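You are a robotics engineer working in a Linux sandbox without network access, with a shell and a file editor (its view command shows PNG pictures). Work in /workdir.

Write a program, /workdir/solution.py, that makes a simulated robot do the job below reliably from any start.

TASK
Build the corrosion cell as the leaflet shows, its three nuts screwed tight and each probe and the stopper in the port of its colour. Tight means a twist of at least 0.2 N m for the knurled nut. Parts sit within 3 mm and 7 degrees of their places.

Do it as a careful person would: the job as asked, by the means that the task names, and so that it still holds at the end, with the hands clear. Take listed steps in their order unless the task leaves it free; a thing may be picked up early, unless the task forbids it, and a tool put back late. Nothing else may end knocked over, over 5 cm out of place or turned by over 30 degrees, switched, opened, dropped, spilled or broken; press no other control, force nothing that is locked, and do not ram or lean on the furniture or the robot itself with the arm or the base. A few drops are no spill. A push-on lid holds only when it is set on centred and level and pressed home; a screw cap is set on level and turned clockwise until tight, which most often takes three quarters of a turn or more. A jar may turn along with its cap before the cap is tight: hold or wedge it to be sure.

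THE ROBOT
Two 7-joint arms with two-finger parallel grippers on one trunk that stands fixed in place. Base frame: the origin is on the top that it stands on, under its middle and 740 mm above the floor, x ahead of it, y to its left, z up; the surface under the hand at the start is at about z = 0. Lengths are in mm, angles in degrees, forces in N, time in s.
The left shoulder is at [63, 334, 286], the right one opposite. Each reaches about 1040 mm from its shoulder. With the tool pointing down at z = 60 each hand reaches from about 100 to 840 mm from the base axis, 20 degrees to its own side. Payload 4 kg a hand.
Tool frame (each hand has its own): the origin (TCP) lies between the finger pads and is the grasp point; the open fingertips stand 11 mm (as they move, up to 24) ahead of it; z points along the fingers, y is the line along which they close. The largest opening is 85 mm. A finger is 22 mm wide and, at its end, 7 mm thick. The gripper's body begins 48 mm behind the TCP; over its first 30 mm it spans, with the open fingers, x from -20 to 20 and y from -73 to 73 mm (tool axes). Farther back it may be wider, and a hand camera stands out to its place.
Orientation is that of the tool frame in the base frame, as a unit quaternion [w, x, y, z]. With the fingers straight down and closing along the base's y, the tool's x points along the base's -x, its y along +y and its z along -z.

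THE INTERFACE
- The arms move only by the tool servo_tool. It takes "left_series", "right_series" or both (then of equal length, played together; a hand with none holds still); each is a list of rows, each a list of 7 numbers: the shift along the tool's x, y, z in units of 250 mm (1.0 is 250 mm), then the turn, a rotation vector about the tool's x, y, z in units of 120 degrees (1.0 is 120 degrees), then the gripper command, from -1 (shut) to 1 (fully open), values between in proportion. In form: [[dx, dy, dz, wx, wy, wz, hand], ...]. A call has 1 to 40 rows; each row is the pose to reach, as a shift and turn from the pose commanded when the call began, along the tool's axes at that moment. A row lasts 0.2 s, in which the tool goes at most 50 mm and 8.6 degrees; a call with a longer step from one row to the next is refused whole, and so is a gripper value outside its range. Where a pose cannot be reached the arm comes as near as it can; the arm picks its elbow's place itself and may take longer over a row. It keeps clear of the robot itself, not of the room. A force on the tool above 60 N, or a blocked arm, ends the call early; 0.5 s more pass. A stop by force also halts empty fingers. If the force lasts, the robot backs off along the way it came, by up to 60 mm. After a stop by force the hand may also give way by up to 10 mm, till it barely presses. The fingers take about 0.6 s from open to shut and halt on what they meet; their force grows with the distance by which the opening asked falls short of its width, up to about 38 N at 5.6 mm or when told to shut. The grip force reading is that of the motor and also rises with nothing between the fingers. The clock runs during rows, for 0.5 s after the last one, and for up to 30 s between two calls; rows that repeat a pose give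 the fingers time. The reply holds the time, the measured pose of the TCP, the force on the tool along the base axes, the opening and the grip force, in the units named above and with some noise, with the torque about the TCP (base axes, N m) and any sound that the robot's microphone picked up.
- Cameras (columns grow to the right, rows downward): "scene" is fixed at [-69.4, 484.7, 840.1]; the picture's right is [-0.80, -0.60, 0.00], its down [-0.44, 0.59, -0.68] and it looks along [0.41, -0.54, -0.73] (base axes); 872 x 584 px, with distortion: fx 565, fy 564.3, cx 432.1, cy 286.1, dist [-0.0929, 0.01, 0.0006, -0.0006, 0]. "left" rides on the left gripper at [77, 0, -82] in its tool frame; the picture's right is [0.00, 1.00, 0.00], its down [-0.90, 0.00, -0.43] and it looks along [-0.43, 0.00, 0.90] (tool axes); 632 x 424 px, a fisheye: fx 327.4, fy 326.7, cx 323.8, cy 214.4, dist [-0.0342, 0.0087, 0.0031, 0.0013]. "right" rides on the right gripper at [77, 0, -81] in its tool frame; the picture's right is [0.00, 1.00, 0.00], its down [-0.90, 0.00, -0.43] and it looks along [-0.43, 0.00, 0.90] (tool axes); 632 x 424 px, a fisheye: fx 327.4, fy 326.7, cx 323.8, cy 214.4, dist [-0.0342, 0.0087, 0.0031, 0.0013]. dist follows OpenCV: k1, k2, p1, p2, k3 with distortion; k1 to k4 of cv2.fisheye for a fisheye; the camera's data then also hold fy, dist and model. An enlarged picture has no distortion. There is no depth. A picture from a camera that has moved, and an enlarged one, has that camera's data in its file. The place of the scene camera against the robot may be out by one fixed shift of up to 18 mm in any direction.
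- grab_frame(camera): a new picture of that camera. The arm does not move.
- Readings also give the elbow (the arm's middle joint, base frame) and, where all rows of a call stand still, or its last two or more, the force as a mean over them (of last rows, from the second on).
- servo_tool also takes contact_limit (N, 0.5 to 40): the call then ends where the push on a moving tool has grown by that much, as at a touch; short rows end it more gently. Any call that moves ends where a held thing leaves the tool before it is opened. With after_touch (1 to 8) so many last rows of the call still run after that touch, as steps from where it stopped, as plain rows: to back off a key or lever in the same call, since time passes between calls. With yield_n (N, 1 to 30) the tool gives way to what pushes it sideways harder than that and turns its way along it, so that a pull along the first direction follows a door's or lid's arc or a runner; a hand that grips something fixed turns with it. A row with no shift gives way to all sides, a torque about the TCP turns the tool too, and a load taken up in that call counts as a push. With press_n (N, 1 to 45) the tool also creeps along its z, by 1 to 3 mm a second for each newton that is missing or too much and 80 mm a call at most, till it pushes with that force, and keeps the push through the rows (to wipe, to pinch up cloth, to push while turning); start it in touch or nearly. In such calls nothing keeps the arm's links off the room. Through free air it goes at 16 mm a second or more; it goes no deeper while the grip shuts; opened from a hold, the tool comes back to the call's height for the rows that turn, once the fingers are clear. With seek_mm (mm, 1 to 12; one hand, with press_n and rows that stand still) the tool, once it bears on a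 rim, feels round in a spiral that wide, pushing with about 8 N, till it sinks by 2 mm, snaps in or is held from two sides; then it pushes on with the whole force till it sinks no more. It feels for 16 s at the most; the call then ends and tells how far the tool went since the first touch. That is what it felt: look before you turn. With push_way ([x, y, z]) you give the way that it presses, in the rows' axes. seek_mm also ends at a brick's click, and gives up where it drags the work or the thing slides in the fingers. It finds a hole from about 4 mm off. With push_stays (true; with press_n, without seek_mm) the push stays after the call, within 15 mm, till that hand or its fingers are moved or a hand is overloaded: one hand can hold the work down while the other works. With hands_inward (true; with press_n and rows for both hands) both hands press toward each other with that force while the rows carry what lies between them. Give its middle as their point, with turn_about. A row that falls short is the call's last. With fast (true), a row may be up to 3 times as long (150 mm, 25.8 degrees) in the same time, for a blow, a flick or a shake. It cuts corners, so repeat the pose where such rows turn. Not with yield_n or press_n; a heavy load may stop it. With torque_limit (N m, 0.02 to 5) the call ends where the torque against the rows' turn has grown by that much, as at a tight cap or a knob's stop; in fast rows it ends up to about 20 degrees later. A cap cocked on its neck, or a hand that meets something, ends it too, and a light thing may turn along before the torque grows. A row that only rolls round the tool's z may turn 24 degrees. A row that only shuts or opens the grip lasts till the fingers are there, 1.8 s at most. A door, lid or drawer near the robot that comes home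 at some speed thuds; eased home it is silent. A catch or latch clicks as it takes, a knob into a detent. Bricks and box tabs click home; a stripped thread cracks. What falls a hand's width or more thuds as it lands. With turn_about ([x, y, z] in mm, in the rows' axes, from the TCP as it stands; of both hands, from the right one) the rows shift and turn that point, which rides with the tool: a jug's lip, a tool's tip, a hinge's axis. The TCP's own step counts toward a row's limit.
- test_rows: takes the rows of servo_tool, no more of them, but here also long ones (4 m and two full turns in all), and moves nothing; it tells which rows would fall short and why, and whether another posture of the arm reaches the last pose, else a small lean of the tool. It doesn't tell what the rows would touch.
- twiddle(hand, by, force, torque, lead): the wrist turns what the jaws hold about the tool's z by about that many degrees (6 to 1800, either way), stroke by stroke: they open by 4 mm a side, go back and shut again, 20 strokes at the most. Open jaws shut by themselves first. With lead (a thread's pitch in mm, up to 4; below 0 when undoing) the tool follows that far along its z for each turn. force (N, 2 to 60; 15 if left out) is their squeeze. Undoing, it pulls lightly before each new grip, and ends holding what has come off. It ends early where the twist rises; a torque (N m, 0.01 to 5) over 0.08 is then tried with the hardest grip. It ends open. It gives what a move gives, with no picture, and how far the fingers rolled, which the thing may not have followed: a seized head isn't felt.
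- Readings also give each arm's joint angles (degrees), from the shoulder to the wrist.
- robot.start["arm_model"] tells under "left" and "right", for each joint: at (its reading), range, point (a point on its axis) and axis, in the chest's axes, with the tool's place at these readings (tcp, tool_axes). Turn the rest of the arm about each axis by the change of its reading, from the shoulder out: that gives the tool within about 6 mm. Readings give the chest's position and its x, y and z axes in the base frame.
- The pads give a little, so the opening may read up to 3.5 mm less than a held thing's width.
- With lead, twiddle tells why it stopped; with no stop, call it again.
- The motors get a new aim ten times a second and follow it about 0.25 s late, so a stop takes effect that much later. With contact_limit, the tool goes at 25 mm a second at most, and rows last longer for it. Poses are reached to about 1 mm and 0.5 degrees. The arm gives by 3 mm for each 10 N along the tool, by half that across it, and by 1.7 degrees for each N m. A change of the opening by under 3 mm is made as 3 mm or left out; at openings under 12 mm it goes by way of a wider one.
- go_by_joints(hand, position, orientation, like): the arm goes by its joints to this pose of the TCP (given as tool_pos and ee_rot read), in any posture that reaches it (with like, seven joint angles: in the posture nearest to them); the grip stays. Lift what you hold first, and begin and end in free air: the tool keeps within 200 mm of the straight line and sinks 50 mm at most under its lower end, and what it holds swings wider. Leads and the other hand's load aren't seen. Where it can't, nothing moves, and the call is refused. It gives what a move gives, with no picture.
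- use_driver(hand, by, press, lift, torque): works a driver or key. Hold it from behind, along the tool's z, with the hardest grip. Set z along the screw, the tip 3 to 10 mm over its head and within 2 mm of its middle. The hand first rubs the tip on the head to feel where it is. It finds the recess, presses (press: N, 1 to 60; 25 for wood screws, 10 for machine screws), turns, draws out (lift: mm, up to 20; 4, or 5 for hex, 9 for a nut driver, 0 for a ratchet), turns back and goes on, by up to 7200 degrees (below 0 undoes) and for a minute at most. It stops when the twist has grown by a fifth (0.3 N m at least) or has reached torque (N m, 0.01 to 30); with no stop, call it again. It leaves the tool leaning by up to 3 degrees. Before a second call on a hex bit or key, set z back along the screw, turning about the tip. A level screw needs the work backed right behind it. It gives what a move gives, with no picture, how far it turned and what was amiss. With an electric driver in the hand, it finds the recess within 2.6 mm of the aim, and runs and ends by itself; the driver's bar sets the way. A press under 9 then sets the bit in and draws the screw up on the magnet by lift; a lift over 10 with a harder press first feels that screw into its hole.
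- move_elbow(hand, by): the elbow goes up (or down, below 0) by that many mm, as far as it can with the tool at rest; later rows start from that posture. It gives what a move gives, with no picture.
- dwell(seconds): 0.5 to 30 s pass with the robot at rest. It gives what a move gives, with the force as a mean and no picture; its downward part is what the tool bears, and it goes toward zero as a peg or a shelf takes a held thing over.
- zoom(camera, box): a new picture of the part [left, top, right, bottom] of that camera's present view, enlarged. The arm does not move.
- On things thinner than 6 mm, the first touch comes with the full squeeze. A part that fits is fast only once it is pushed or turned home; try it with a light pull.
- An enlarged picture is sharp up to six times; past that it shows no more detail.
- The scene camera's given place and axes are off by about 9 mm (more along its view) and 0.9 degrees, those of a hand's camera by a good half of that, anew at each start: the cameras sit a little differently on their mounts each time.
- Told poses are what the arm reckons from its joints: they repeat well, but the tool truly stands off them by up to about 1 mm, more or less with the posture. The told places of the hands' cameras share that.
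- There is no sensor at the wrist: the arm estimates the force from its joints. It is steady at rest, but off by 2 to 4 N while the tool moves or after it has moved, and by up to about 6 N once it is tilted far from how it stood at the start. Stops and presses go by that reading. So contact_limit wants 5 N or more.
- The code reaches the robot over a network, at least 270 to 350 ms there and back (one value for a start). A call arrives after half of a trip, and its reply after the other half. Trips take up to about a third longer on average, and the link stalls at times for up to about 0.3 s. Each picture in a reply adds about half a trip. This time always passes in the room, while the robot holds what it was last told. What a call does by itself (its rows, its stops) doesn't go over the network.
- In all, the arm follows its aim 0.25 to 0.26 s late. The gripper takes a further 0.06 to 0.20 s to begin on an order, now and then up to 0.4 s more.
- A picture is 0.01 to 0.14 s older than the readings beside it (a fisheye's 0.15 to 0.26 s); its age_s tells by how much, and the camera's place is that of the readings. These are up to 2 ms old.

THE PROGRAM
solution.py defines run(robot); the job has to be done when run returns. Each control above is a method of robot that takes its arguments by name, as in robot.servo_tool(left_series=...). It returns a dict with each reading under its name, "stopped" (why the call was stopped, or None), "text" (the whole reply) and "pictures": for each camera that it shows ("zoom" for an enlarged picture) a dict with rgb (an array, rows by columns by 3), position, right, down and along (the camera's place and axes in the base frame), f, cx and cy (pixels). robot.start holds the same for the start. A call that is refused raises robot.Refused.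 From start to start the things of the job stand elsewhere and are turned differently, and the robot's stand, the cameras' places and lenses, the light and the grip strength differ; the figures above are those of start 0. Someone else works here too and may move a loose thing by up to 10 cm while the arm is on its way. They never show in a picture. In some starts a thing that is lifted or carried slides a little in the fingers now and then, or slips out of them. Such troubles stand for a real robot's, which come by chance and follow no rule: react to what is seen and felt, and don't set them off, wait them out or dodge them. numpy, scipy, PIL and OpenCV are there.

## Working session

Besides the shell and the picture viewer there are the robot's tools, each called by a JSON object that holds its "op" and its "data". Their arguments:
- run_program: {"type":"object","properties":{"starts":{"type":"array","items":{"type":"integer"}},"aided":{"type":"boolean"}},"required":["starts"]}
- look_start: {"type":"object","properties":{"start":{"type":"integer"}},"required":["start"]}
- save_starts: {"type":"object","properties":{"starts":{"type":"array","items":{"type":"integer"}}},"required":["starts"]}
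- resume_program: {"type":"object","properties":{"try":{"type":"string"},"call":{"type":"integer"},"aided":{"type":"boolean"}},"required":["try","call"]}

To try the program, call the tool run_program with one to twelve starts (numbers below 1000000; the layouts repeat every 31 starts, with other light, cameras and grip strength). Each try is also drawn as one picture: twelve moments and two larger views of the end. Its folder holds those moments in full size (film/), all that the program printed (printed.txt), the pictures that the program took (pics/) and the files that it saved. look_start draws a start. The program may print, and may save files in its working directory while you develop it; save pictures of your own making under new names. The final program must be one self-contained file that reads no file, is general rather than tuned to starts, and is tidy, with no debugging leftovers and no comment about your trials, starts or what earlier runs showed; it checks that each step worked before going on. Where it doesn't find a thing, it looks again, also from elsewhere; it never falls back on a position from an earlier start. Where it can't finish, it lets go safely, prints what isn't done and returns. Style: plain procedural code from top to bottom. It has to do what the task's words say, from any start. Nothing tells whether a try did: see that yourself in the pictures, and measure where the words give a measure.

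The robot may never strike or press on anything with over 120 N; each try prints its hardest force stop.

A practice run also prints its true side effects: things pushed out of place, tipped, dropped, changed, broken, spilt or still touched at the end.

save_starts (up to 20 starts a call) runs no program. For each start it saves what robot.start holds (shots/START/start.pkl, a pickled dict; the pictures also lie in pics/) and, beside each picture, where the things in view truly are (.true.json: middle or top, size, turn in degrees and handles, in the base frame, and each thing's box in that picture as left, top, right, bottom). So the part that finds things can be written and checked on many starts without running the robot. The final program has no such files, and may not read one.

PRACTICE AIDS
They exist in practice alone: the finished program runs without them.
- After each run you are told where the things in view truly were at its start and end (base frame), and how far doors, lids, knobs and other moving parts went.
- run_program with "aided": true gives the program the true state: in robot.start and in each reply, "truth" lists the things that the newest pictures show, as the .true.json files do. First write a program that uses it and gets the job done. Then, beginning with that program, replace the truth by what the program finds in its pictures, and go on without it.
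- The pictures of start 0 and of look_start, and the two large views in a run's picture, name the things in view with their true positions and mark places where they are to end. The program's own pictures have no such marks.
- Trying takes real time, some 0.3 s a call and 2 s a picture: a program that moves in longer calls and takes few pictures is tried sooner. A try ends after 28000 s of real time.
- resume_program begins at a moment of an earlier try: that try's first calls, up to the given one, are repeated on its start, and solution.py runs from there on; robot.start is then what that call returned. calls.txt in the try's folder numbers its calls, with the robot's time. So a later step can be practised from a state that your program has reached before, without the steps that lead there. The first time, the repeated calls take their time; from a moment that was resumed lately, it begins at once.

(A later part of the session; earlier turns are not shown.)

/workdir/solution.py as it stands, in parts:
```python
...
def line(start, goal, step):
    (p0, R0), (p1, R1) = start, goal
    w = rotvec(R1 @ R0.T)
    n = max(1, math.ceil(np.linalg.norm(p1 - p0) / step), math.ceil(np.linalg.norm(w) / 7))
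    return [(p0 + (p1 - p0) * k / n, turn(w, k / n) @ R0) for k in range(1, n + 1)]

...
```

View /workdir/pics/m.png

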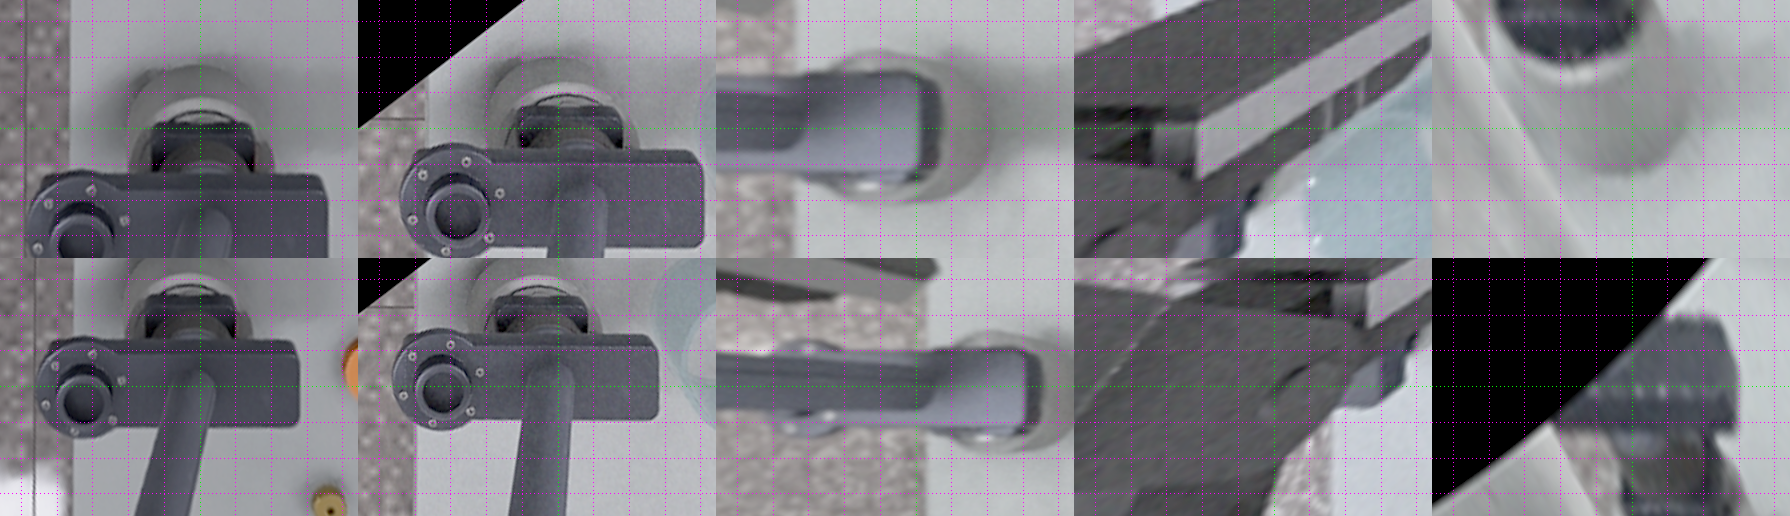

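```bash
cd /workdir
cat dev/exp4.py; cut -c1-330 runs/008_start0/printed.txt | head -50; df -h /workdir | tail -1
```

```text
import time
def run(robot):
    begin(robot); t0 = time.time()
    h = 'left'; state.grip[h] = -1
    P = tool_pose(h)[0][:2]
    rep(h, 'push', move(h, [*P, 135], step=2, contact_limit=12)); tr(pic(h, 'n0', BOX), 'nut')
    print('time', time.time() - t0)
    az = bearing(tool_pose(h)[0] - SHOULDER[h])
    P = np.array([277.4, -169.6])
    set_opening(h, 36)
    z = 111 + 27.
    for k in range(8):
        move(h, [*P, z], tool_axes(az + 0)); move(h, [*P, z], tool_axes(az + 135)) if k == 0 else None
        p0, R0 = state.aim[h]
        rows = []
        def add(a, dz, g): rows.append([0, 0, dz / 250, 0, 0, a / 120, g])
        g0 = 36 / 42.5 - 1
        if k > 0:
            move(h, [*P, z], tool_axes(az + 135))
        rep(h, 'shut', set_opening(h, 0))
        for i in range(1, 13): add(22.5 * i, 0.75 * i / 12, -1)
        r = ask('servo_tool', left_series=rows, torque_limit=0.3); rep(h, 'stroke', r); print(r[h + '_joint angles'])
        track(h, np.array([*P, z - .75]), tool_axes(az - 135), not r['stopped'])
        z -= 0.75
        set_opening(h, 36)
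        tr(ask('grab_frame', camera=h), 'nut')
        print('time', time.time() - t0)
    move(h, [*P, z], tool_axes(az))
    for i in range(2):
        r = ask('twiddle', hand=h, by=720, lead=1.0, torque=0.35); rep(h, 'twiddle', r); print(r[h + '_joint angles']); r = pic(h, 'nut6_%d' % i, BOX); tr(r, 'nut'); tr(r, 'base')
        print('time', time.time() - t0)
    track(h, *tool_pose(h), sure=False); state.grip[h] = g0
    for lim in (0.2, 0.3):
        move(h, tool_pose(h)[0], tool_axes(az + 40))
        rep(h, 'shut', set_opening(h, 0))
        r = ask('servo_tool', left_series=[[0, 0, 0, 0, 0, 2 * i / 120, -1] for i in range(1, 21)], torque_limit=lim); rep(h, 'check', r); print(r[h + '_joint angles'])
        track(h, *tool_pose(h), sure=False)
        rep(h, 'open', set_opening(h, 36)); r = ask('grab_frame', camera=h); tr(r, 'nut'); tr(r, 'base')
    set_opening(h, 85)
    move(h, [*P, 250])
    go_by_joints('left', [330, 250, 330], tool_axes(90) @ turn([0, 1, 0], -62) @ turn(UP, 180) @ turn(UP, 0) if False else turn(UP, -90) @ np.diag([-1., 1, -1]) @ turn([0, 1, 0], -55) @ turn(UP, 180))
    go_by_joints('right', [330, -170, 180], tool_axes(0))
    pic('left', 'g1', [166, 112, 466, 412])
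    move('right', [330, -170, 180], tool_axes(90))
    pic('left', 'g2', [166, 112, 466, 412])
    print('time', time.time() - t0)
push 177.9 [276.9, -169.3, 137.3] F [-2.9, 2.1, 4.1] T [0.36, 0.06, 0.07] w 26.7 37.9 []
   truth [('knurled nut', [277.0, -170.0, 118.0], -60.0, 0, [110.0, 126.0]), ('knurled nut', [254.0, -298.0, 8.0], 35.0, 0, [0.0, 16.0]), ('knurled nut', [145.0, -401.0, 8.0], 45.0, 0, [0.0, 16.0])]
time 9.648165702819824
shut 188.5 [277.0, -169.1, 138.4] F [-3.2, -0.2, -0.2] T [0.3, -0.19, 0.13] w 26.7 37.4 []
stroke 194.0 [277.0, -169.4, 137.6] F [-4.3, -1.0, 2.3] T [0.29, -0.09, 0.1] w 26.7 38.0 []
[35.3, 59.9, -69.8, 78.4, 55.8, 78.9, 96.8]
   truth [('knurled nut', [277.0, -170.0, 117.0], 29.0, 0, [109.0, 125.0]), ('knurled nut', [254.0, -298.0, 8.0], 35.0, 0, [0.0, 16.0]), ('knurled nut', [145.0, -401.0, 8.0], 45.0, 0, [0.0, 16.0])]
time 42.66485404968262
shut 207.5 [277.1, -169.2, 137.0] F [-1.0, -0.3, 0.2] T [0.36, 0.35, -0.06] w 26.7 37.1 []
stroke 209.3 [277.1, -169.2, 136.8] F [-2.1, -1.1, 0.1] T [0.22, -0.11, 0.23] w 26.7 37.7 ['stopped in row 3 (left hand): the torque grew by the amount asked; the commanded pose is now the measured one']
[54.8, 42.7, -20.8, 79.0, 15.8, 61.3, -104.0]
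   truth [('knurled nut', [277.0, -170.0, 117.0], -14.0, 0, [109.0, 125.0]), ('knurled nut', [254.0, -298.0, 8.0], 35.0, 0, [0.0, 16.0]), ('knurled nut', [145.0, -401.0, 8.0], 45.0, 0, [0.0, 16.0])]
time 64.33479881286621
shut 221.7 [276.7, -170.1, 136.9] F [-3.1, 0.1, 1.7] T [0.45, -0.12, 0.14] w 26.7 37.7 []
stroke 227.4 [277.6, -169.6, 135.8] F [-1.8, -0.6, -0.2] T [0.1, -0.03, 0.02] w 26.7 38.0 []
[33.6, 67.5, -82.6, 78.6, 66.6, 87.5, 91.4]
   truth [('knurled nut', [277.0, -170.0, 116.0], 76.0, 0, [108.0, 124.0]), ('knurled nut', [254.0, -298.0, 8.0], 35.0, 0, [0.0, 16.0]), ('knurled nut', [145.0, -401.0, 8.0], 45.0, 0, [0.0, 16.0])]
time 99.37136554718018
shut 241.2 [276.8, -170.1, 135.5] F [-2.2, -2.0, -0.7] T [0.32, 0.13, 0.18] w 26.7 37.7 []
stroke 247.9 [277.3, -169.6, 134.9] F [-1.2, -0.6, 0.2] T [0.26, -0.08, 0.1] w 26.7 37.8 []
[33.7, 68.3, -83.4, 78.3, 67.3, 88.4, 91.0]
   truth [('knurled nut', [277.0, -170.0, 116.0], 166.0, 0, [108.0, 124.0]), ('knurled nut', [254.0, -298.0, 8.0], 35.0, 0, [0.0, 16.0]), ('knurled nut', [145.0, -401.0, 8.0], 45.0, 0, [0.0, 16.0])]
time 135.66997623443604
shut 261.7 [276.8, -169.3, 135.4] F [-0.6, -0.6, 0.3] T [0.26, 0.21, 0.04] w 26.7 37.9 []
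stroke 267.6 [277.0, -169.7, 134.6] F [-0.8, -1.3, 2.4] T [0.53, 0.05, 0.12] w 26.7 37.7 []
[33.7, 69.0, -84.6, 78.3, 68.4, 89.4, 90.8]
   truth [('knurled nut', [277.0, -170.0, 115.0], -105.0, 0, [107.0, 123.0]), ('knurled nut', [254.0, -298.0, 8.0], 35.0, 0, [0.0, 16.0]), ('knurled nut', [145.0, -401.0, 8.0], 45.0, 0, [0.0, 16.0])]
time 167.06903505325317
shut 281.0 [276.9, -169.6, 133.9] F [-1.2, -0.5, 0.5] T [0.33, 0.08, 0.12] w 26.7 37.6 []
stroke 286.2 [276.9, -169.4, 133.1] F [-1.4, -0.6, 0.0] T [0.16, 0.13, 0.16] w 26.7 37.7 []
[33.6, 69.8, -85.7, 78.5, 69.4, 90.0, 90.3]
   truth [('knurled nut', [277.0, -170.0, 114.0], -14.0, 0, [106.0, 122.0]), ('knurled nut', [254.0, -298.0, 8.0], 35.0, 0, [0.0, 16.0]), ('knurled nut', [145.0, -401.0, 8.0], 45.0, 0, [0.0, 16.0])]
time 197.1611979007721
shut 299.8 [277.1, -169.5, 133.8] F [-3.4, -0.4, 0.9] T [0.47, -0.01, 0.06] w 26.7 37.6 []
stroke 306.5 [277.1, -169.4, 132.9] F [-2.0, -1.1, 0.3] T [0.29, -0.05, 0.1] w 26.7 37.7 []
[33.5, 70.7, -86.9, 78.5, 70.4, 91.0, 90.0]
   truth [('knurled nut', [277.0, -170.0, 113.0], 75.0, 0, [105.0, 121.0]), ('knurled nut', [254.0, -298.0, 8.0], 35.0, 0, [0.0, 16.0]), ('knurled nut', [145.0, -401.0, 8.0], 45.0, 0, [0.0, 16.0])]
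time 238.01308870315552
shut 319.9 [277.1, -169.1, 132.9] F [-1.7, 0.2, 0.8] T [0.2, 0.09, 0.09] w 26.7 37.8 []
stroke 325.9 [276.9, -169.6, 132.1] F [-3.3, 2.6, 0.4] T [0.21, -0.03, 0.09] w 26.7 38.2 []
[33.5, 71.4, -87.9, 78.4, 71.1, 91.7, 89.6]
   truth [('knurled nut', [277.0, -170.0, 113.0], 165.0, 0, [105.0, 121.0]), ('knurled nut', [254.0, -298.0, 8.0], 35.0, 0, [0.0, 16.0]), ('knurled nut', [145.0, -401.0, 8.0], 45.0, 0, [0.0, 16.0])]
time 279.1590917110443
twiddle 378.8 [276.9, -169.1, 130.8] F [-1.3, -1.1, 1.0] T [0.25, -0.07, -0.01] w 40.3 0.0 ['fingers rolled: 408.0', 'strokes: 5', 'stopped: the twist at the wrist rose to the torque asked for']
[42.1, 49.5, -46.7, 79.9, 37.1, 65.8, 31.9]
   truth [('knurled nut', [277.0, -170.0, 111.0], 102.0, 0, [103.0, 120.0]), ('knurled nut', [254.0, -298.0, 8.0], 35.0, 0, [0.0, 16.0]), ('knurled nut', [145.0, -401.0, 8.0], 45.0, 0, [0.0, 16.0])]
   truth [('cell base', [326.0, -121.0, 61.0], 25.0, 0, [0.0, 121.0])]
time 372.5672504901886
twiddle 391.9 [277.4, -168.8, 130.6] F [-1.7, -0.2, 0.3] T [-0.04, -0.26, 0.06] w 39.1 0.0 ['fingers rolled: 2.0', 'strokes: 2', 'stopped: the twist at the wrist rose to the torque asked for']
[40.9, 50.8, -49.6, 79.6, 39.3, 67.2, 45.0]
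/dev/vda        252G  2.0G   80G   3% /
```

```bash
cd /workdir; mkdir -p src; cat > src/p0_head.py <<'E'
"""Builds the corrosion cell: disc, cap, tube, lid, three nuts, then the probes and the stopper.

Lengths are in mm and angles in degrees, in the base frame unless noted. A hand's heading is the
bearing of its camera side; its lean tips the wrist toward that side. A thing's place is the middle
of its foot (for a probe, of the foot of its handle).
"""
import math
import re
from types import SimpleNamespace

import cv2
import numpy as np
from scipy import ndimage
from scipy.optimize import least_squares
from scipy.spatial.transform import Rotation

# The robot.
HANDS = ("left", "right")
SIDE = {"left": 1, "right": -1}
SHOULDER = {"left": np.array([60.0, 330.0, 286.0]), "right": np.array([60.0, -330.0, 286.0])}
UPPER_ARM, FOREARM, WRIST_TO_TCP = 420.8, 314.3, 309.4
CAMERA_PLACE = np.array([77.0, 0.0, -81.7])
CAMERA_AXES = Rotation.from_matrix([[0, -0.9026, -0.4305], [1, 0, 0], [0, -0.4305, 0.9026]]).as_matrix()
UP = np.array([0.0, 0.0, 1.0])
TRAVEL_HEIGHT = 330.0

# The kit. width: between the pads; gap: from the foot up to the fingertips; wall: from the axis to the grip.
SHAPES = {
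    "disc": SimpleNamespace(radius=20.0, height=14.0, width=40.0, gap=6.5, wall=0.0),
    "cap": SimpleNamespace(radius=25.5, height=12.0, width=51.5, gap=3.0, wall=0.0),
    "tube": SimpleNamespace(radius=54.5, height=80.0, width=5.0, gap=56.0, wall=52.3),
    "lid": SimpleNamespace(radius=83.0, height=30.0, width=27.3, gap=14.0, wall=0.0),
    "nut": SimpleNamespace(radius=13.0, height=16.0, width=26.5, gap=3.0, wall=0.0),
    "probe": SimpleNamespace(radius=8.5, height=26.0, width=16.8, gap=5.0, wall=0.0),
}
SEAT_HEIGHT = {"disc": 14.0, "cap": 19.0, "tube": 14.0, "lid": 94.0, "nut": 110.0}
PLATE_HALF, PLATE_TOP, RING_RADIUS, RING_TOP = 85.0, 14.0, 24.7, 17.3
STUD_RADIUS, STUD_BEARINGS, STUD_TOP = 68.5, (90.0, 200.0, 340.0), 121.0
LID_THICKNESS, LID_FLAT, BOSS_RADIUS, PORT_RADIUS = 10.0, 66.0, 13.5, 36.0
HOLDER_HALF, HOLDER_TOP = (82.0, 55.0), 100.0
SLOTS = [(x, y) for y in (-26.0, 26.0) for x in (-56.5, 0.0, 56.5)]
LEAFLET_HALF, LEAFLET_DEPTH, LEAFLET_TOP = 210.0, 193.0, 265.0
NUTS = ("first nut", "second nut", "third nut")
# In the leaflet's order: colour, length of rod under the handle, bearing of the port on the lid (None: the boss).
PROBES = {
    "reference electrode": ("blue", 86.0, None),
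    "first graphite electrode": ("red", 62.0, 18.0),
    "second graphite electrode": ("red", 62.0, 162.0),
    "port stopper": ("black", 16.0, 306.0),
    "temperature probe": ("yellow", 54.0, 234.0),
    "gas tube": ("green", 70.0, 90.0),
}

state = SimpleNamespace()


class Unfinished(Exception):
    """The job cannot go on."""


# ---------------------------------------------------------------- geometry

def turn(axis, degrees):
    return Rotation.from_rotvec(np.asarray(axis, float) * degrees, degrees=True).as_matrix()


def rotvec(R):
    return Rotation.from_matrix(R).as_rotvec(degrees=True)


def wrap(degrees):
    return (degrees + 180.0) % 360.0 - 180.0


def bearing(v):
    return math.degrees(math.atan2(v[1], v[0]))


def spoke(degrees):
    """Level unit vectors at these bearings."""
    a = np.radians(degrees)
    return np.stack([np.cos(a), np.sin(a), np.zeros_like(a)], -1)


def apart(a, b):
    """Distance as seen from above."""
    return math.hypot(a[0] - b[0], a[1] - b[1])


def circle(radius, z, count):
    return radius * spoke(np.arange(count) * 360.0 / count) + z * UP


def grid(xs, ys, zs):
    return np.stack(np.meshgrid(xs, ys, zs, indexing="ij"), -1).reshape(-1, 3).astype(float)


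def new_thing(kind, at, yaw=0.0):
    return SimpleNamespace(kind=kind, at=np.array(at, float), yaw=float(yaw))


def on(thing, points):
    """Points given in a thing's own frame, in the base frame."""
    return thing.at + np.asarray(points, float) @ turn(UP, thing.yaw).T


E
cat > src/p1_motion.py <<'E'
# ---------------------------------------------------------------- moving the arms

def tool_axes(heading, lean=0.0):
    return turn(UP, heading) @ np.diag([1.0, -1.0, -1.0]) @ turn([0, 1, 0], -lean)


def heading_of(R):
    return bearing(R[:, 1]) + 90.0


def fingertip(width):
    """How far the fingertips stand ahead of the TCP at this opening."""
    return math.sqrt(57.5 ** 2 - (width / 2 - 5.5) ** 2) - 33.0


def posture(hand, p, R):
    """Joint angles that put the tool there with the elbow up."""
    wrist = p - WRIST_TO_TCP * R[:, 2] - SHOULDER[hand]
    d, azimuth = np.linalg.norm(wrist), bearing(wrist)
    a, b = UPPER_ARM, FOREARM
    elbow = math.degrees(math.acos(np.clip((d * d - a * a - b * b) / (2 * a * b), -1, 1)))
    pitch = math.degrees(math.acos(wrist[2] / d) - math.acos(np.clip((a * a + d * d - b * b) / (2 * a * d), -1, 1)))
    M = (turn(UP, azimuth) @ turn([0, 1, 0], pitch + elbow)).T @ R @ turn(UP, 180)
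    roll = (bearing(M[:, 2]) + 90) % 180 - 90
    M = turn(UP, -roll) @ M
    bend, spin = math.degrees(math.atan2(M[0, 2], M[2, 2])), math.degrees(math.atan2(M[1, 0], M[1, 1]))
    s = SIDE[hand]
    return np.array([-s * azimuth, pitch, 0.0, elbow, s * roll, bend, s * spin])


def ask(method, **arguments):
    reply = getattr(state.robot, method)(**arguments)
    if "clock" in reply:
        state.now = reply
    return reply


def tool_pose(hand):
    w, x, y, z = state.now[hand + "_ee_rot"]
    return np.array(state.now[hand + "_tool_pos"], float), Rotation.from_quat([x, y, z, w]).as_matrix()


def track(hand, p, R, sure):
    """Keeps up the estimate of the pose last commanded, from which the next rows count."""
    measured_p, measured_R = tool_pose(hand)
    shift, twist = measured_p - p, rotvec(measured_R @ R.T)
    if not sure or np.linalg.norm(shift) > 1.5 or np.linalg.norm(twist) > 0.8:
        state.aim[hand], state.trust[hand] = (measured_p, measured_R), 1
        return
    n = state.trust[hand] = min(state.trust[hand] + 1, 4)
    state.aim[hand] = (p + shift / n, turn(twist, 1 / n) @ R)


def rows_to(hand, poses):
    p0, R0 = state.aim[hand]
    return np.array([[*(R0.T @ (p - p0) / 250), *(rotvec(R0.T @ R) / 120), state.grip[hand]] for p, R in poses]).tolist()


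def play(hand, poses, **options):
    for first in range(0, len(poses), 40):
        chunk = poses[first:first + 40]
        reply = ask("servo_tool", **{hand + "_series": rows_to(hand, chunk)}, **options)
        track(hand, *chunk[-1], sure=not reply["stopped"] and "press_n" not in options)
        if reply["stopped"]:
            break
    return reply


def move(hand, p, R=None, step=30.0, **options):
    """Goes in a straight line."""
    p0, R0 = state.aim[hand]
    p, R = np.asarray(p, float), R0 if R is None else R
    twist = rotvec(R @ R0.T)
    n = max(1, math.ceil(np.linalg.norm(p - p0) / step), math.ceil(np.linalg.norm(twist) / 7))
    poses = [(p0 + (p - p0) * k / n, turn(twist, k / n) @ R0) for k in range(1, n + 1)]
    return play(hand, poses + poses[-1:], **options)


def roll(hand, degrees, sink=0.0, step=22.5, **options):
    """Turns the tool about its own axis, clockwise as seen from the wrist; gives the angle turned."""
    p, R = state.aim[hand]
    before = heading_of(tool_pose(hand)[1])
    n = max(1, math.ceil(abs(degrees) / step))
    rows = [[0, 0, sink * k / n / 250, 0, 0, degrees * k / n / 120, state.grip[hand]] for k in range(1, n + 1)]
    reply = ask("servo_tool", **{hand + "_series": rows}, **options)
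    track(hand, p + sink * R[:, 2], R @ turn(UP, degrees), sure=not reply["stopped"])
    return degrees / 2 + wrap(before - heading_of(tool_pose(hand)[1]) - degrees / 2)


def set_opening(hand, width):
    state.grip[hand] = float(np.clip(width / 42.5 - 1, -1, 1))
    return play(hand, [state.aim[hand]] * 2)


def opening(hand):
    return float(state.now[hand + "_width"])


def around(hand, outward, radius, z, twist=0.0, lean=0.0):
    """A pose in polar terms about the hand's shoulder; outward is the angle away from the other arm."""
    azimuth = outward * SIDE[hand]
    return SHOULDER[hand] * [1, 1, 0] + radius * spoke(azimuth) + z * UP, tool_axes(azimuth + twist, lean)


def swing(hand, p, R):
    """Goes by the joints, which also puts the elbow up again. Both ends must be high in free air."""
    x, y, z, w = Rotation.from_matrix(R).as_quat().tolist()
    try:
        reply = ask("go_by_joints", hand=hand, position=p.tolist(), orientation=[w, x, y, z], like=posture(hand, p, R).tolist())
    except state.robot.Refused:
        return False
    state.trust[hand] = 4
    track(hand, p, R, sure=not reply["stopped"])
    return np.linalg.norm(tool_pose(hand)[0] - p) < 10


def overhead(hand, p, R, way):
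    """The place at travelling height from which the tool comes down to p, within the arm's reach."""
    top = p + way * max(0.0, TRAVEL_HEIGHT - p[2]) / way[2]
    wrist = top - WRIST_TO_TCP * R[:, 2] - SHOULDER[hand]
    excess = math.hypot(wrist[0], wrist[1]) - math.sqrt(max(715.0 ** 2 - wrist[2] ** 2, 0.0))
    return top - max(0.0, excess) * spoke(bearing(wrist))


def rise(hand):
    p, R = state.aim[hand]
    if p[2] < TRAVEL_HEIGHT - 5:
        move(hand, overhead(hand, p, R, state.way[hand]), step=40)


def park(hand):
    if not state.parked[hand]:
        rise(hand)
        state.parked[hand] = swing(hand, *around(hand, 40, 350, 420))


def travel(hand, p, R, way=UP):
    """Goes up, over everything on the table, and down along way to the pose. The other arm stands aside."""
    park(HANDS[1 - HANDS.index(hand)])
    rise(hand)
    state.parked[hand] = False
    top = overhead(hand, p, R, way)
    if not swing(hand, top, R) and not (swing(hand, *around(hand, -10, 380, 400)) and swing(hand, top, R)):
        return False
    state.way[hand] = way
    if np.linalg.norm(top - p) > 1:
        move(hand, p, R, step=40)
    return np.linalg.norm(tool_pose(hand)[0] - p) < 10


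def reaches(hand, p, R):
    """Asks the robot whether a straight line from here ends at that pose."""
    reply = ask("test_rows", **{hand + "_series": rows_to(hand, [(p, R)])})
    return "fall short" not in reply["text"]


E
cat > src/p2_plan.py <<'E'
# ---------------------------------------------------------------- choosing grips that reach and touch nothing

def beads(points, radius=0.0):
    points = np.asarray(points, float)
    return np.column_stack([points, np.full(len(points), radius)])


def body(thing):
    """A thing's upper surface, as beads: rows of x, y, z and radius."""
    if thing.kind == "base":
        side = np.linspace(-PLATE_HALF, PLATE_HALF, 15)
        studs = [STUD_RADIUS * spoke(a) + z * UP for a in STUD_BEARINGS for z in np.arange(STUD_TOP - 3, 14, -6)]
        parts = [beads(grid(side, side, [PLATE_TOP])), beads(circle(58.5, 22, 60), 3), beads(studs, 3)]
    elif thing.kind == "holder":
        x, y = HOLDER_HALF
        parts = [beads(grid(np.linspace(-x, x, 21), np.linspace(-y, y, 15), [HOLDER_TOP])),
                 beads(grid(np.linspace(-x, x, 15), [-y, y], [20, 40, 60, 80])),
                 beads(grid([-x, x], np.linspace(-y, y, 11), [20, 40, 60, 80]))]
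    elif thing.kind == "leaflet":
        panel = grid(np.linspace(-LEAFLET_HALF, LEAFLET_HALF, 29), np.linspace(0, LEAFLET_DEPTH, 23), [0])
        parts = [beads(panel + np.outer(panel[:, 1], UP) * LEAFLET_TOP / LEAFLET_DEPTH, 6)]
    elif thing.kind == "lid":
        rim = circle(SHAPES["lid"].radius, LID_THICKNESS, 60)
        rim[:, 1] = np.maximum(rim[:, 1], -LID_FLAT)
        parts = [beads(rim), beads(rim * [0.6, 0.6, 1]), beads(circle(BOSS_RADIUS, SHAPES["lid"].height, 12))]
    else:
        shape = SHAPES[thing.kind]
        top = shape.height + (8 if thing.kind == "probe" else 0)
        parts = [beads(circle(shape.radius, z, int(shape.radius) + 4)) for z in np.arange(top, 0, -20)]
    rows = np.vstack(parts)
    return np.column_stack([on(thing, rows[:, :3]), rows[:, 3]])


def robot_body():
    """The trunk between the arms, and the arms' own columns."""
    pole = np.linspace([0, 0, 105], [-180, 0, 800], 50)
    plate = grid(np.linspace(-118, 76, 21), np.linspace(-32, 32, 7), [88, 112])
    parts = [beads(pole, 21), beads(plate, 3), beads(grid([0], [0], np.arange(0, 70, 10)), 54)]
    for x, y, z in SHOULDER.values():
        parts += [beads(grid([x], [y], np.arange(0, z, 15)), 56), beads([[x, y, z]], 80)]
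    return np.vstack(parts)


def obstacles(without=()):
    return np.vstack([robot_body()] + [body(thing) for name, thing in state.things.items() if name not in without])


def hand_boxes(width):
    """The hand in its own frame, as the low and high corners of boxes."""
    half, tip = width / 2, fingertip(width)
    span = 64 + width / 8
    return np.array([
        [[-11, half, tip - 45], [11, half + 13, tip]],
        [[-11, -half - 13, tip - 45], [11, -half, tip]],
        [[-19, -half - 33, -60], [19, half + 33, tip - 41]],
        [[-20, -span, -100], [20, span, -55]],
        [[-38, -42, -330], [38, 42, -82]],
        [[-54, -20, -118], [-30, 20, -82]],
        [[30, -16, -125], [104, 16, -78]],
        [[30, -50, -165], [82, 50, -138]],
    ], float)


def clearance(p, R, width, way, rows):
    """The least distance from the hand to these beads as it comes down along way to the pose."""
    boxes = hand_boxes(width)
    lowest = p[2] + np.minimum(boxes[:, 0] * R[2], boxes[:, 1] * R[2]).sum(1)
    if lowest[2:].min() < lowest[:2].min() + 15:
        return -1.0
    rows = rows[rows[:, 2] + rows[:, 3] > lowest.min() - 1]
    least = 40.0
    for back in (0, 35, 80, 140, 210, 290):
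        local = (rows[:, :3] - p - back * way) @ R
        near = (np.abs(local - [25, 0, -153]) < np.array([80, 76, 178]) + rows[:, 3:] + least).all(1)
        if near.any():
            outside = np.maximum(np.maximum(boxes[:, :1] - local[near], local[near] - boxes[:, 1:]), 0)
            least = min(least, (np.linalg.norm(outside, axis=2) - rows[near, 3]).min())
    return least


def strain(hand, p, R):
    """How awkward a pose is for the arm; infinite where it is out of reach."""
    distance = np.linalg.norm(p - WRIST_TO_TCP * R[:, 2] - SHOULDER[hand])
    if not 262 < distance < 700:
        return math.inf
    swing_angle, _, _, _, twist, bend, spin = np.abs(posture(hand, p, R))
    if swing_angle > 150 or bend > 110 or spin > 140:
        return math.inf
    return (spin / 60) ** 2 + (twist / 40) ** 2 + max(0, 310 - distance) / 5 + max(0, distance - 630) / 5


def pose_cost(hand, p, R, width, way, rows):
    cost = strain(hand, p, R)
    if math.isinf(cost):
        return cost
    room = clearance(p, R, width, way, rows)
    return math.inf if room < 3 else cost + 60 / room


def grip_pose(kind, at, heading, lean=0.0, side=1):
    """Where the tool stands when it holds a thing of this kind at that place."""
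    shape, R = SHAPES[kind], tool_axes(heading, lean)
    gap = 3.0 if kind == "disc" and lean else shape.gap
    rise_of_corner = 8 * math.cos(math.radians(lean)) + 11 * abs(math.sin(math.radians(lean)))
    pinch = at + side * shape.wall * R[:, 1] + (gap + rise_of_corner) * UP
    return pinch - (fingertip(shape.width) - 8) * R[:, 2], R


def way_in(kind, at, R):
    """Things on the table are approached along the fingers, everything else from straight above."""
    return -R[:, 2] if kind != "probe" and at[2] < 5 else UP


def heading_costs(hand, kind, at, headings, lean, side, spare, rows):
    rows = rows[np.hypot(*(rows[:, :2] - at[:2]).T) < 260 + 8 * abs(lean)]
    costs = []
    for heading in headings:
        p, R = grip_pose(kind, at, heading, lean, side)
        costs.append(pose_cost(hand, p, R, SHAPES[kind].width + spare, way_in(kind, at, R), rows))
    return np.array(costs)


def plan_carry(name, goal, hands, leans, shunned):
    """The cheapest way for one hand to take a thing and set it down at goal, or None."""
    thing, rows = state.things[name], obstacles([name])
    headings = np.arange(-180.0, 180.0, 10.0)
    keyed = thing.kind == "lid" and goal.yaw is not None
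    swivel = wrap(goal.yaw - thing.yaw) if keyed else 0.0
    best = None
    for lean in leans:
        if best and best.cost < abs(lean) + 12:
            break
        for hand in hands:
            for side in (1, -1) if SHAPES[thing.kind].wall else (1,):
                take = heading_costs(hand, thing.kind, thing.at, headings, lean, side, 20, rows)
                for earlier in shunned:
                    if (earlier.hand, earlier.lean) == (hand, lean):
                        take[np.abs(wrap(headings - earlier.take)) < 25] += 15
                if np.isinf(take).all():
                    continue
                leave = heading_costs(hand, thing.kind, goal.at, headings + swivel, lean, side, 12, rows)
                i = np.argmin(take + leave if keyed else take)
                j = i if keyed else np.argmin(leave)
                cost = take[i] + leave[j] + abs(lean)
                if cost < (best.cost if best else math.inf):
                    best = SimpleNamespace(hand=hand, lean=lean, side=side, take=headings[i], leave=headings[j] + swivel,
                                           goal=goal, cost=cost)
    return best


def resting_places(name):
    """Bare places on the table where a thing can be put down and taken again, the roomiest first."""
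    rows, radius = obstacles([name]), SHAPES[state.things[name].kind].radius
    rows = rows[rows[:, 2] - rows[:, 3] < 200]
    places = []
    for at in grid(np.arange(130, 521, 20), np.arange(-400, 401, 20), [0]):
        room = (np.hypot(*(rows[:, :2] - at[:2]).T) - rows[:, 3]).min() - radius
        reach = [apart(at, SHOULDER[hand]) for hand in HANDS]
        if room > 15 and max(reach) < 660 and min(reach) > 200 and is_table(at, radius + 15):
            places.append((min(room, 90) - 0.1 * abs(min(reach) - 400), at))
    chosen = []
    for _, at in sorted(places, key=lambda place: -place[0]):
        if all(apart(at, other) > 50 for other in chosen):
            chosen.append(at)
    return chosen[:8]


def plan_move(name, goal, shunned):
    """Plans the way to the seat; where no upright grip does it, the way to a resting place on the table."""
    thing = state.things[name]
    if thing.kind == "probe":
        return plan_carry(name, goal, HANDS, (0, 8, -8, 15, -15, 22, -22), shunned)
    best = plan_carry(name, goal, HANDS, (0,), shunned)
    if best and best.cost < 35:
        return best
    start = thing.at
    for at in resting_places(name):
        thing.at = at
        onward = plan_carry(name, goal, HANDS, (0,), ())
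        thing.at = start
        if onward and onward.cost + 15 < (best.cost if best else math.inf):
            rest = SimpleNamespace(at=at, yaw=None, seat=False)
            first = plan_carry(name, rest, HANDS, (0, 15, -15, 25, -25, 35, 45), shunned)
            if first and (not best or first.cost + 15 < best.cost + abs(first.lean)):
                return first
    return best


def plan_stand(at, kind, sweep):
    """The hand and middle heading with which a thing at that place can be turned by sweep to either side."""
    rows = obstacles([name for name, thing in state.things.items() if apart(thing.at, at) < 8 and thing.kind == kind])
    headings, steps = np.arange(-180.0, 180.0, 10.0), int(sweep // 10)
    options = []
    for hand in HANDS:
        costs = heading_costs(hand, kind, at, headings, 0, 1, 16, rows)
        worst = ndimage.maximum_filter1d(costs, 2 * steps + 1, mode="wrap")
        options.append((worst.min(), hand, headings[np.argmin(worst)]))
    cost, hand, heading = min(options)
    return None if math.isinf(cost) else (hand, heading)


E
cat > dev/truth.py <<'E'
import json,glob,numpy as np
def load_truth(s):
    T={}
    for f in glob.glob(f'/workdir/shots/{s}/pics/*.true.json'):
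        for t in json.load(open(f))['things']: T[(t['name'],tuple(t['centre']))]=t
    return list(T.values())
def things_from(truth,new_thing,spoke):
    out={}; n=0; g=0
    for t in truth:
        c=np.array([*t['centre'][:2],t['foot_top_z'][0]],float); y=t['yaw']; k=t['name']
        if k=='cell base': out['base']=new_thing('base',c,y)
        elif k=='leaflet': out['leaflet']=new_thing('leaflet',c-96.5*spoke(y+90.),y)
        elif k=='electrode holder': out['holder']=new_thing('holder',c,y)
        elif k=='cell lid': out['lid']=new_thing('lid',c-8.5*spoke(y+90.),y)
        elif k=='knurled nut': out[("first nut", "second nut", "third nut")[n]]=new_thing('nut',c); n+=1
        elif k in('polished sample disc','masking cap','cell tube'): kk=k.split()[-1]; out[kk]=new_thing(kk,c)
        else:
            if k=='graphite electrode': k=('first ','second ')[g]+k; g+=1
            out[k]=new_thing('probe',[*c[:2],100])
    return out
E
cat > dev/t_plan.py <<'E'
import sys,time
sys.path.insert(0,'/workdir/dev')
exec(''.join(open('/workdir/src/'+f).read() for f in ('p0_head.py','p1_motion.py','p2_plan.py')))
from truth import *
def is_table(at,r): return True
def seat(name):
    b=state.things['base']; t=state.things[name]
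    if t.kind=='probe':
        a=PROBES[name][2]; at=on(b,124*UP if a is None else PORT_RADIUS*spoke(a)+104*UP)
    elif t.kind=='nut': at=on(b,STUD_RADIUS*spoke(STUD_BEARINGS[NUTS.index(name)])+110*UP)
    else: at=on(b,SEAT_HEIGHT[t.kind]*UP)
    return SimpleNamespace(at=at,yaw=b.yaw,seat=True)
for s in map(int,sys.argv[1:]):
    state.things=things_from(load_truth(s),new_thing,spoke); line=[]; t0=time.time()
    for name in ('disc','cap','tube','lid',*NUTS,*PROBES):
        for k in range(3):
            g=seat(name); p=plan_move(name,g,())
            if not p: line.append(name+' NONE'); break
            line.append(f"{name.split()[-1][:3]}{'' if p.goal.seat else '>%d,%d'%tuple(p.goal.at[:2])}:{p.hand[0]}{p.lean or ''}/{p.cost:.0f}")
            state.things[name].at=p.goal.at.copy()
            if p.goal.seat: break
        state.things[name].at=g.at; state.things[name].yaw=g.yaw
        if name in NUTS:
            st=plan_stand(g.at,'nut',90); line[-1]+='('+(st[0][0] if st else 'NONE')+')'; g.at[2]=104
    print(s,' '.join(line),'%.0fs'%(time.time()-t0))
E
python3 dev/t_plan.py $(seq 0 19)
```

```text
0 dis:r/8 cap:r/11 tub:l/4 lid:r/4 nut:l/6(r) nut:l/14(l) nut>430,180:r35/43 nut:l/5(r) ele:r/6 ele:r/12 ele:r/15 sto:r/17 pro:r/15 tub:r/14 1s
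1 dis:l/10 cap>130,-140:l15/24 cap:l/8 tub:r/14 lid:l/4 nut:r/18(l) nut:r/11(r) nut>150,-140:l15/22 nut:l/5(l) ele:r/6 ele:l/13 ele:l/14 sto:l/15 pro:l/14 tub:r/11 1s
2 dis>390,120:r-15/25 dis:l/7 cap>390,120:l15/18 cap:l/8 tub:r/4 lid:l/6 nut:l/6(r) nut:r/7(r) nut>390,100:l15/19 nut:r/5(r) ele:r/5 ele:l/12 ele:l/13 sto:r/14 pro:l/13 tub:l/11 1s
3 dis:l/15 cap:l/8 tub:l/4 lid:l/4 nut>430,180:r25/37 nut:r/6(r) nut:r/10(l) nut>430,180:l15/22 nut:r/11(r) ele:r/6 ele:r/16 ele:r/15 sto:r8/37 pro:r/21 tub:r/16 1s
4 dis:l/10 cap:r/22 tub:r/4 lid:r/5 nut:r/6(r) nut:l/25(l) third nut NONE(r) ele:r/13 ele:r8/18 ele:r8/27 sto:l-8/22 pro:r/21 tub:l-8/31 2s
5 dis:l/7 cap>310,280:l15/18 cap:r/14 tub:r/3 lid:l/6 nut:l/9(l) nut:l/7(l) nut:l/9(r) ele:r/5 ele:r/12 ele:r/13 sto:r/14 pro:l/13 tub:l/11 1s
6 dis:l/8 cap>350,240:l35/43 cap:l/8 tub:l/4 lid:l/5 nut:l/11(l) nut:l/5(r) nut:l/12(r) ele:r/6 ele:l/13 ele:l/14 sto:l/15 pro:l/16 tub:r/12 1s
7 dis>430,-120:l35/48 dis:l/10 cap:l/17 tub:r/4 lid:l/6 nut:r/7(r) nut:l/7(l) nut:l/7(r) ele:r/5 ele:l/14 ele:l/15 sto:l/15 pro:l/15 tub:r/12 1s
8 dis:r/30 cap:l/8 tub:r/3 lid:l/6 nut:l/9(l) nut>430,180:l-15/27 nut:l/5(r) nut:r/16(r) ele:r/6 ele:r/13 ele:r/15 sto:r/15 pro:r/16 tub:r/13 1s
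9 dis:r/9 cap:r/9 tub:l/3 lid:l/6 nut:l/5(r) nut:r/10(r) nut:l/22(l) ele:r/6 ele:r/12 ele:r/15 sto:l/16 pro:r/14 tub:r/12 0s
10 dis>370,-240:r15/22 dis:r/10 cap:r/15 tub:r/3 lid:l/4 nut:l/9(l) nut:r/6(l) nut:r/7(r) ele:l/11 ele:l/14 ele:r8/29 sto:l/17 pro:r8/20 tub:l/19 1s
11 dis>410,-60:l/3 dis:r/7 cap>410,-60:l/12 cap:r/8 tub:l/16 lid:l/13 nut:r/7(r) nut>390,-160:l/3 nut:r/9(NONE) nut:l/7(r) ele:r/6 ele:r/14 ele:r/15 sto:r/15 pro:r/18 tub:r/13 1s
12 dis:r/13 cap:l/15 tub:l/3 lid:l/4 nut>410,220:l25/38 nut:l/5(l) nut:l/11(r) nut:r/10(l) ele:r/9 ele:r/13 ele:r8/26 sto:l/15 pro:r/19 tub:l/17 1s
13 dis:r/9 cap:r/9 tub:r/10 lid:l/3 nut:r/10(l) nut>430,200:l15/22 nut:l/5(r) nut:r/6(r) ele:r/6 ele:r/13 ele:r/15 sto:r/15 pro:r/16 tub:l/13 1s
14 dis:r/18 cap:r/8 tub:r/3 lid:r/5 nut:r/10(l) nut>430,180:l35/50 nut:l/5(l) nut>430,180:l15/23 nut:l/5(l) ele:r/6 ele:r/11 ele:r/15 sto:r/21 pro:r/14 tub:r/14 1s
15 dis:l/17 cap>370,160:l35/39 cap:r/8 tub:r/3 lid:l/4 nut:r/11(l) nut:l/7(r) nut:r/14(r) ele:l/6 ele:l/15 ele:l/23 sto:l/15 pro:l/20 tub:l/15 1s
16 dis:r/8 cap>130,-140:l15/27 cap:l/8 tub:r/3 lid:l/4 nut:r/7(r) nut:l/18(l) nut:r/8(l) ele:l/5 ele:r/12 ele:r/13 sto:r/14 pro:r/15 tub:l/12 1s
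17 dis>350,260:l15/20 dis:l/9 cap:l/8 tub:r/4 lid:l/4 nut>310,280:l15/21 nut:r/11(l) nut:r/10(l) nut:l/6(r) ele:l/6 ele:r/12 ele:r/13 sto:r/14 pro:l/13 tub:l/11 1s
18 dis>390,240:l15/24 dis:l/8 cap>390,240:l15/27 cap:l/8 tub:l/3 lid:r/5 nut:r/8(r) nut:l/6(r) nut:r/15(l) ele:r/5 ele:r/13 ele:r/15 sto:r/17 pro:r/14 tub:r/12 1s
19 dis:r/7 cap>350,260:l15/18 cap:l/12 tub:r/3 lid:l/3 nut:r/5(r) nut:l/5(r) nut:r/10(l) ele:r/6 ele:r/13 ele:r/15 sto:l/16 pro:r/15 tub:r/12 1s
```

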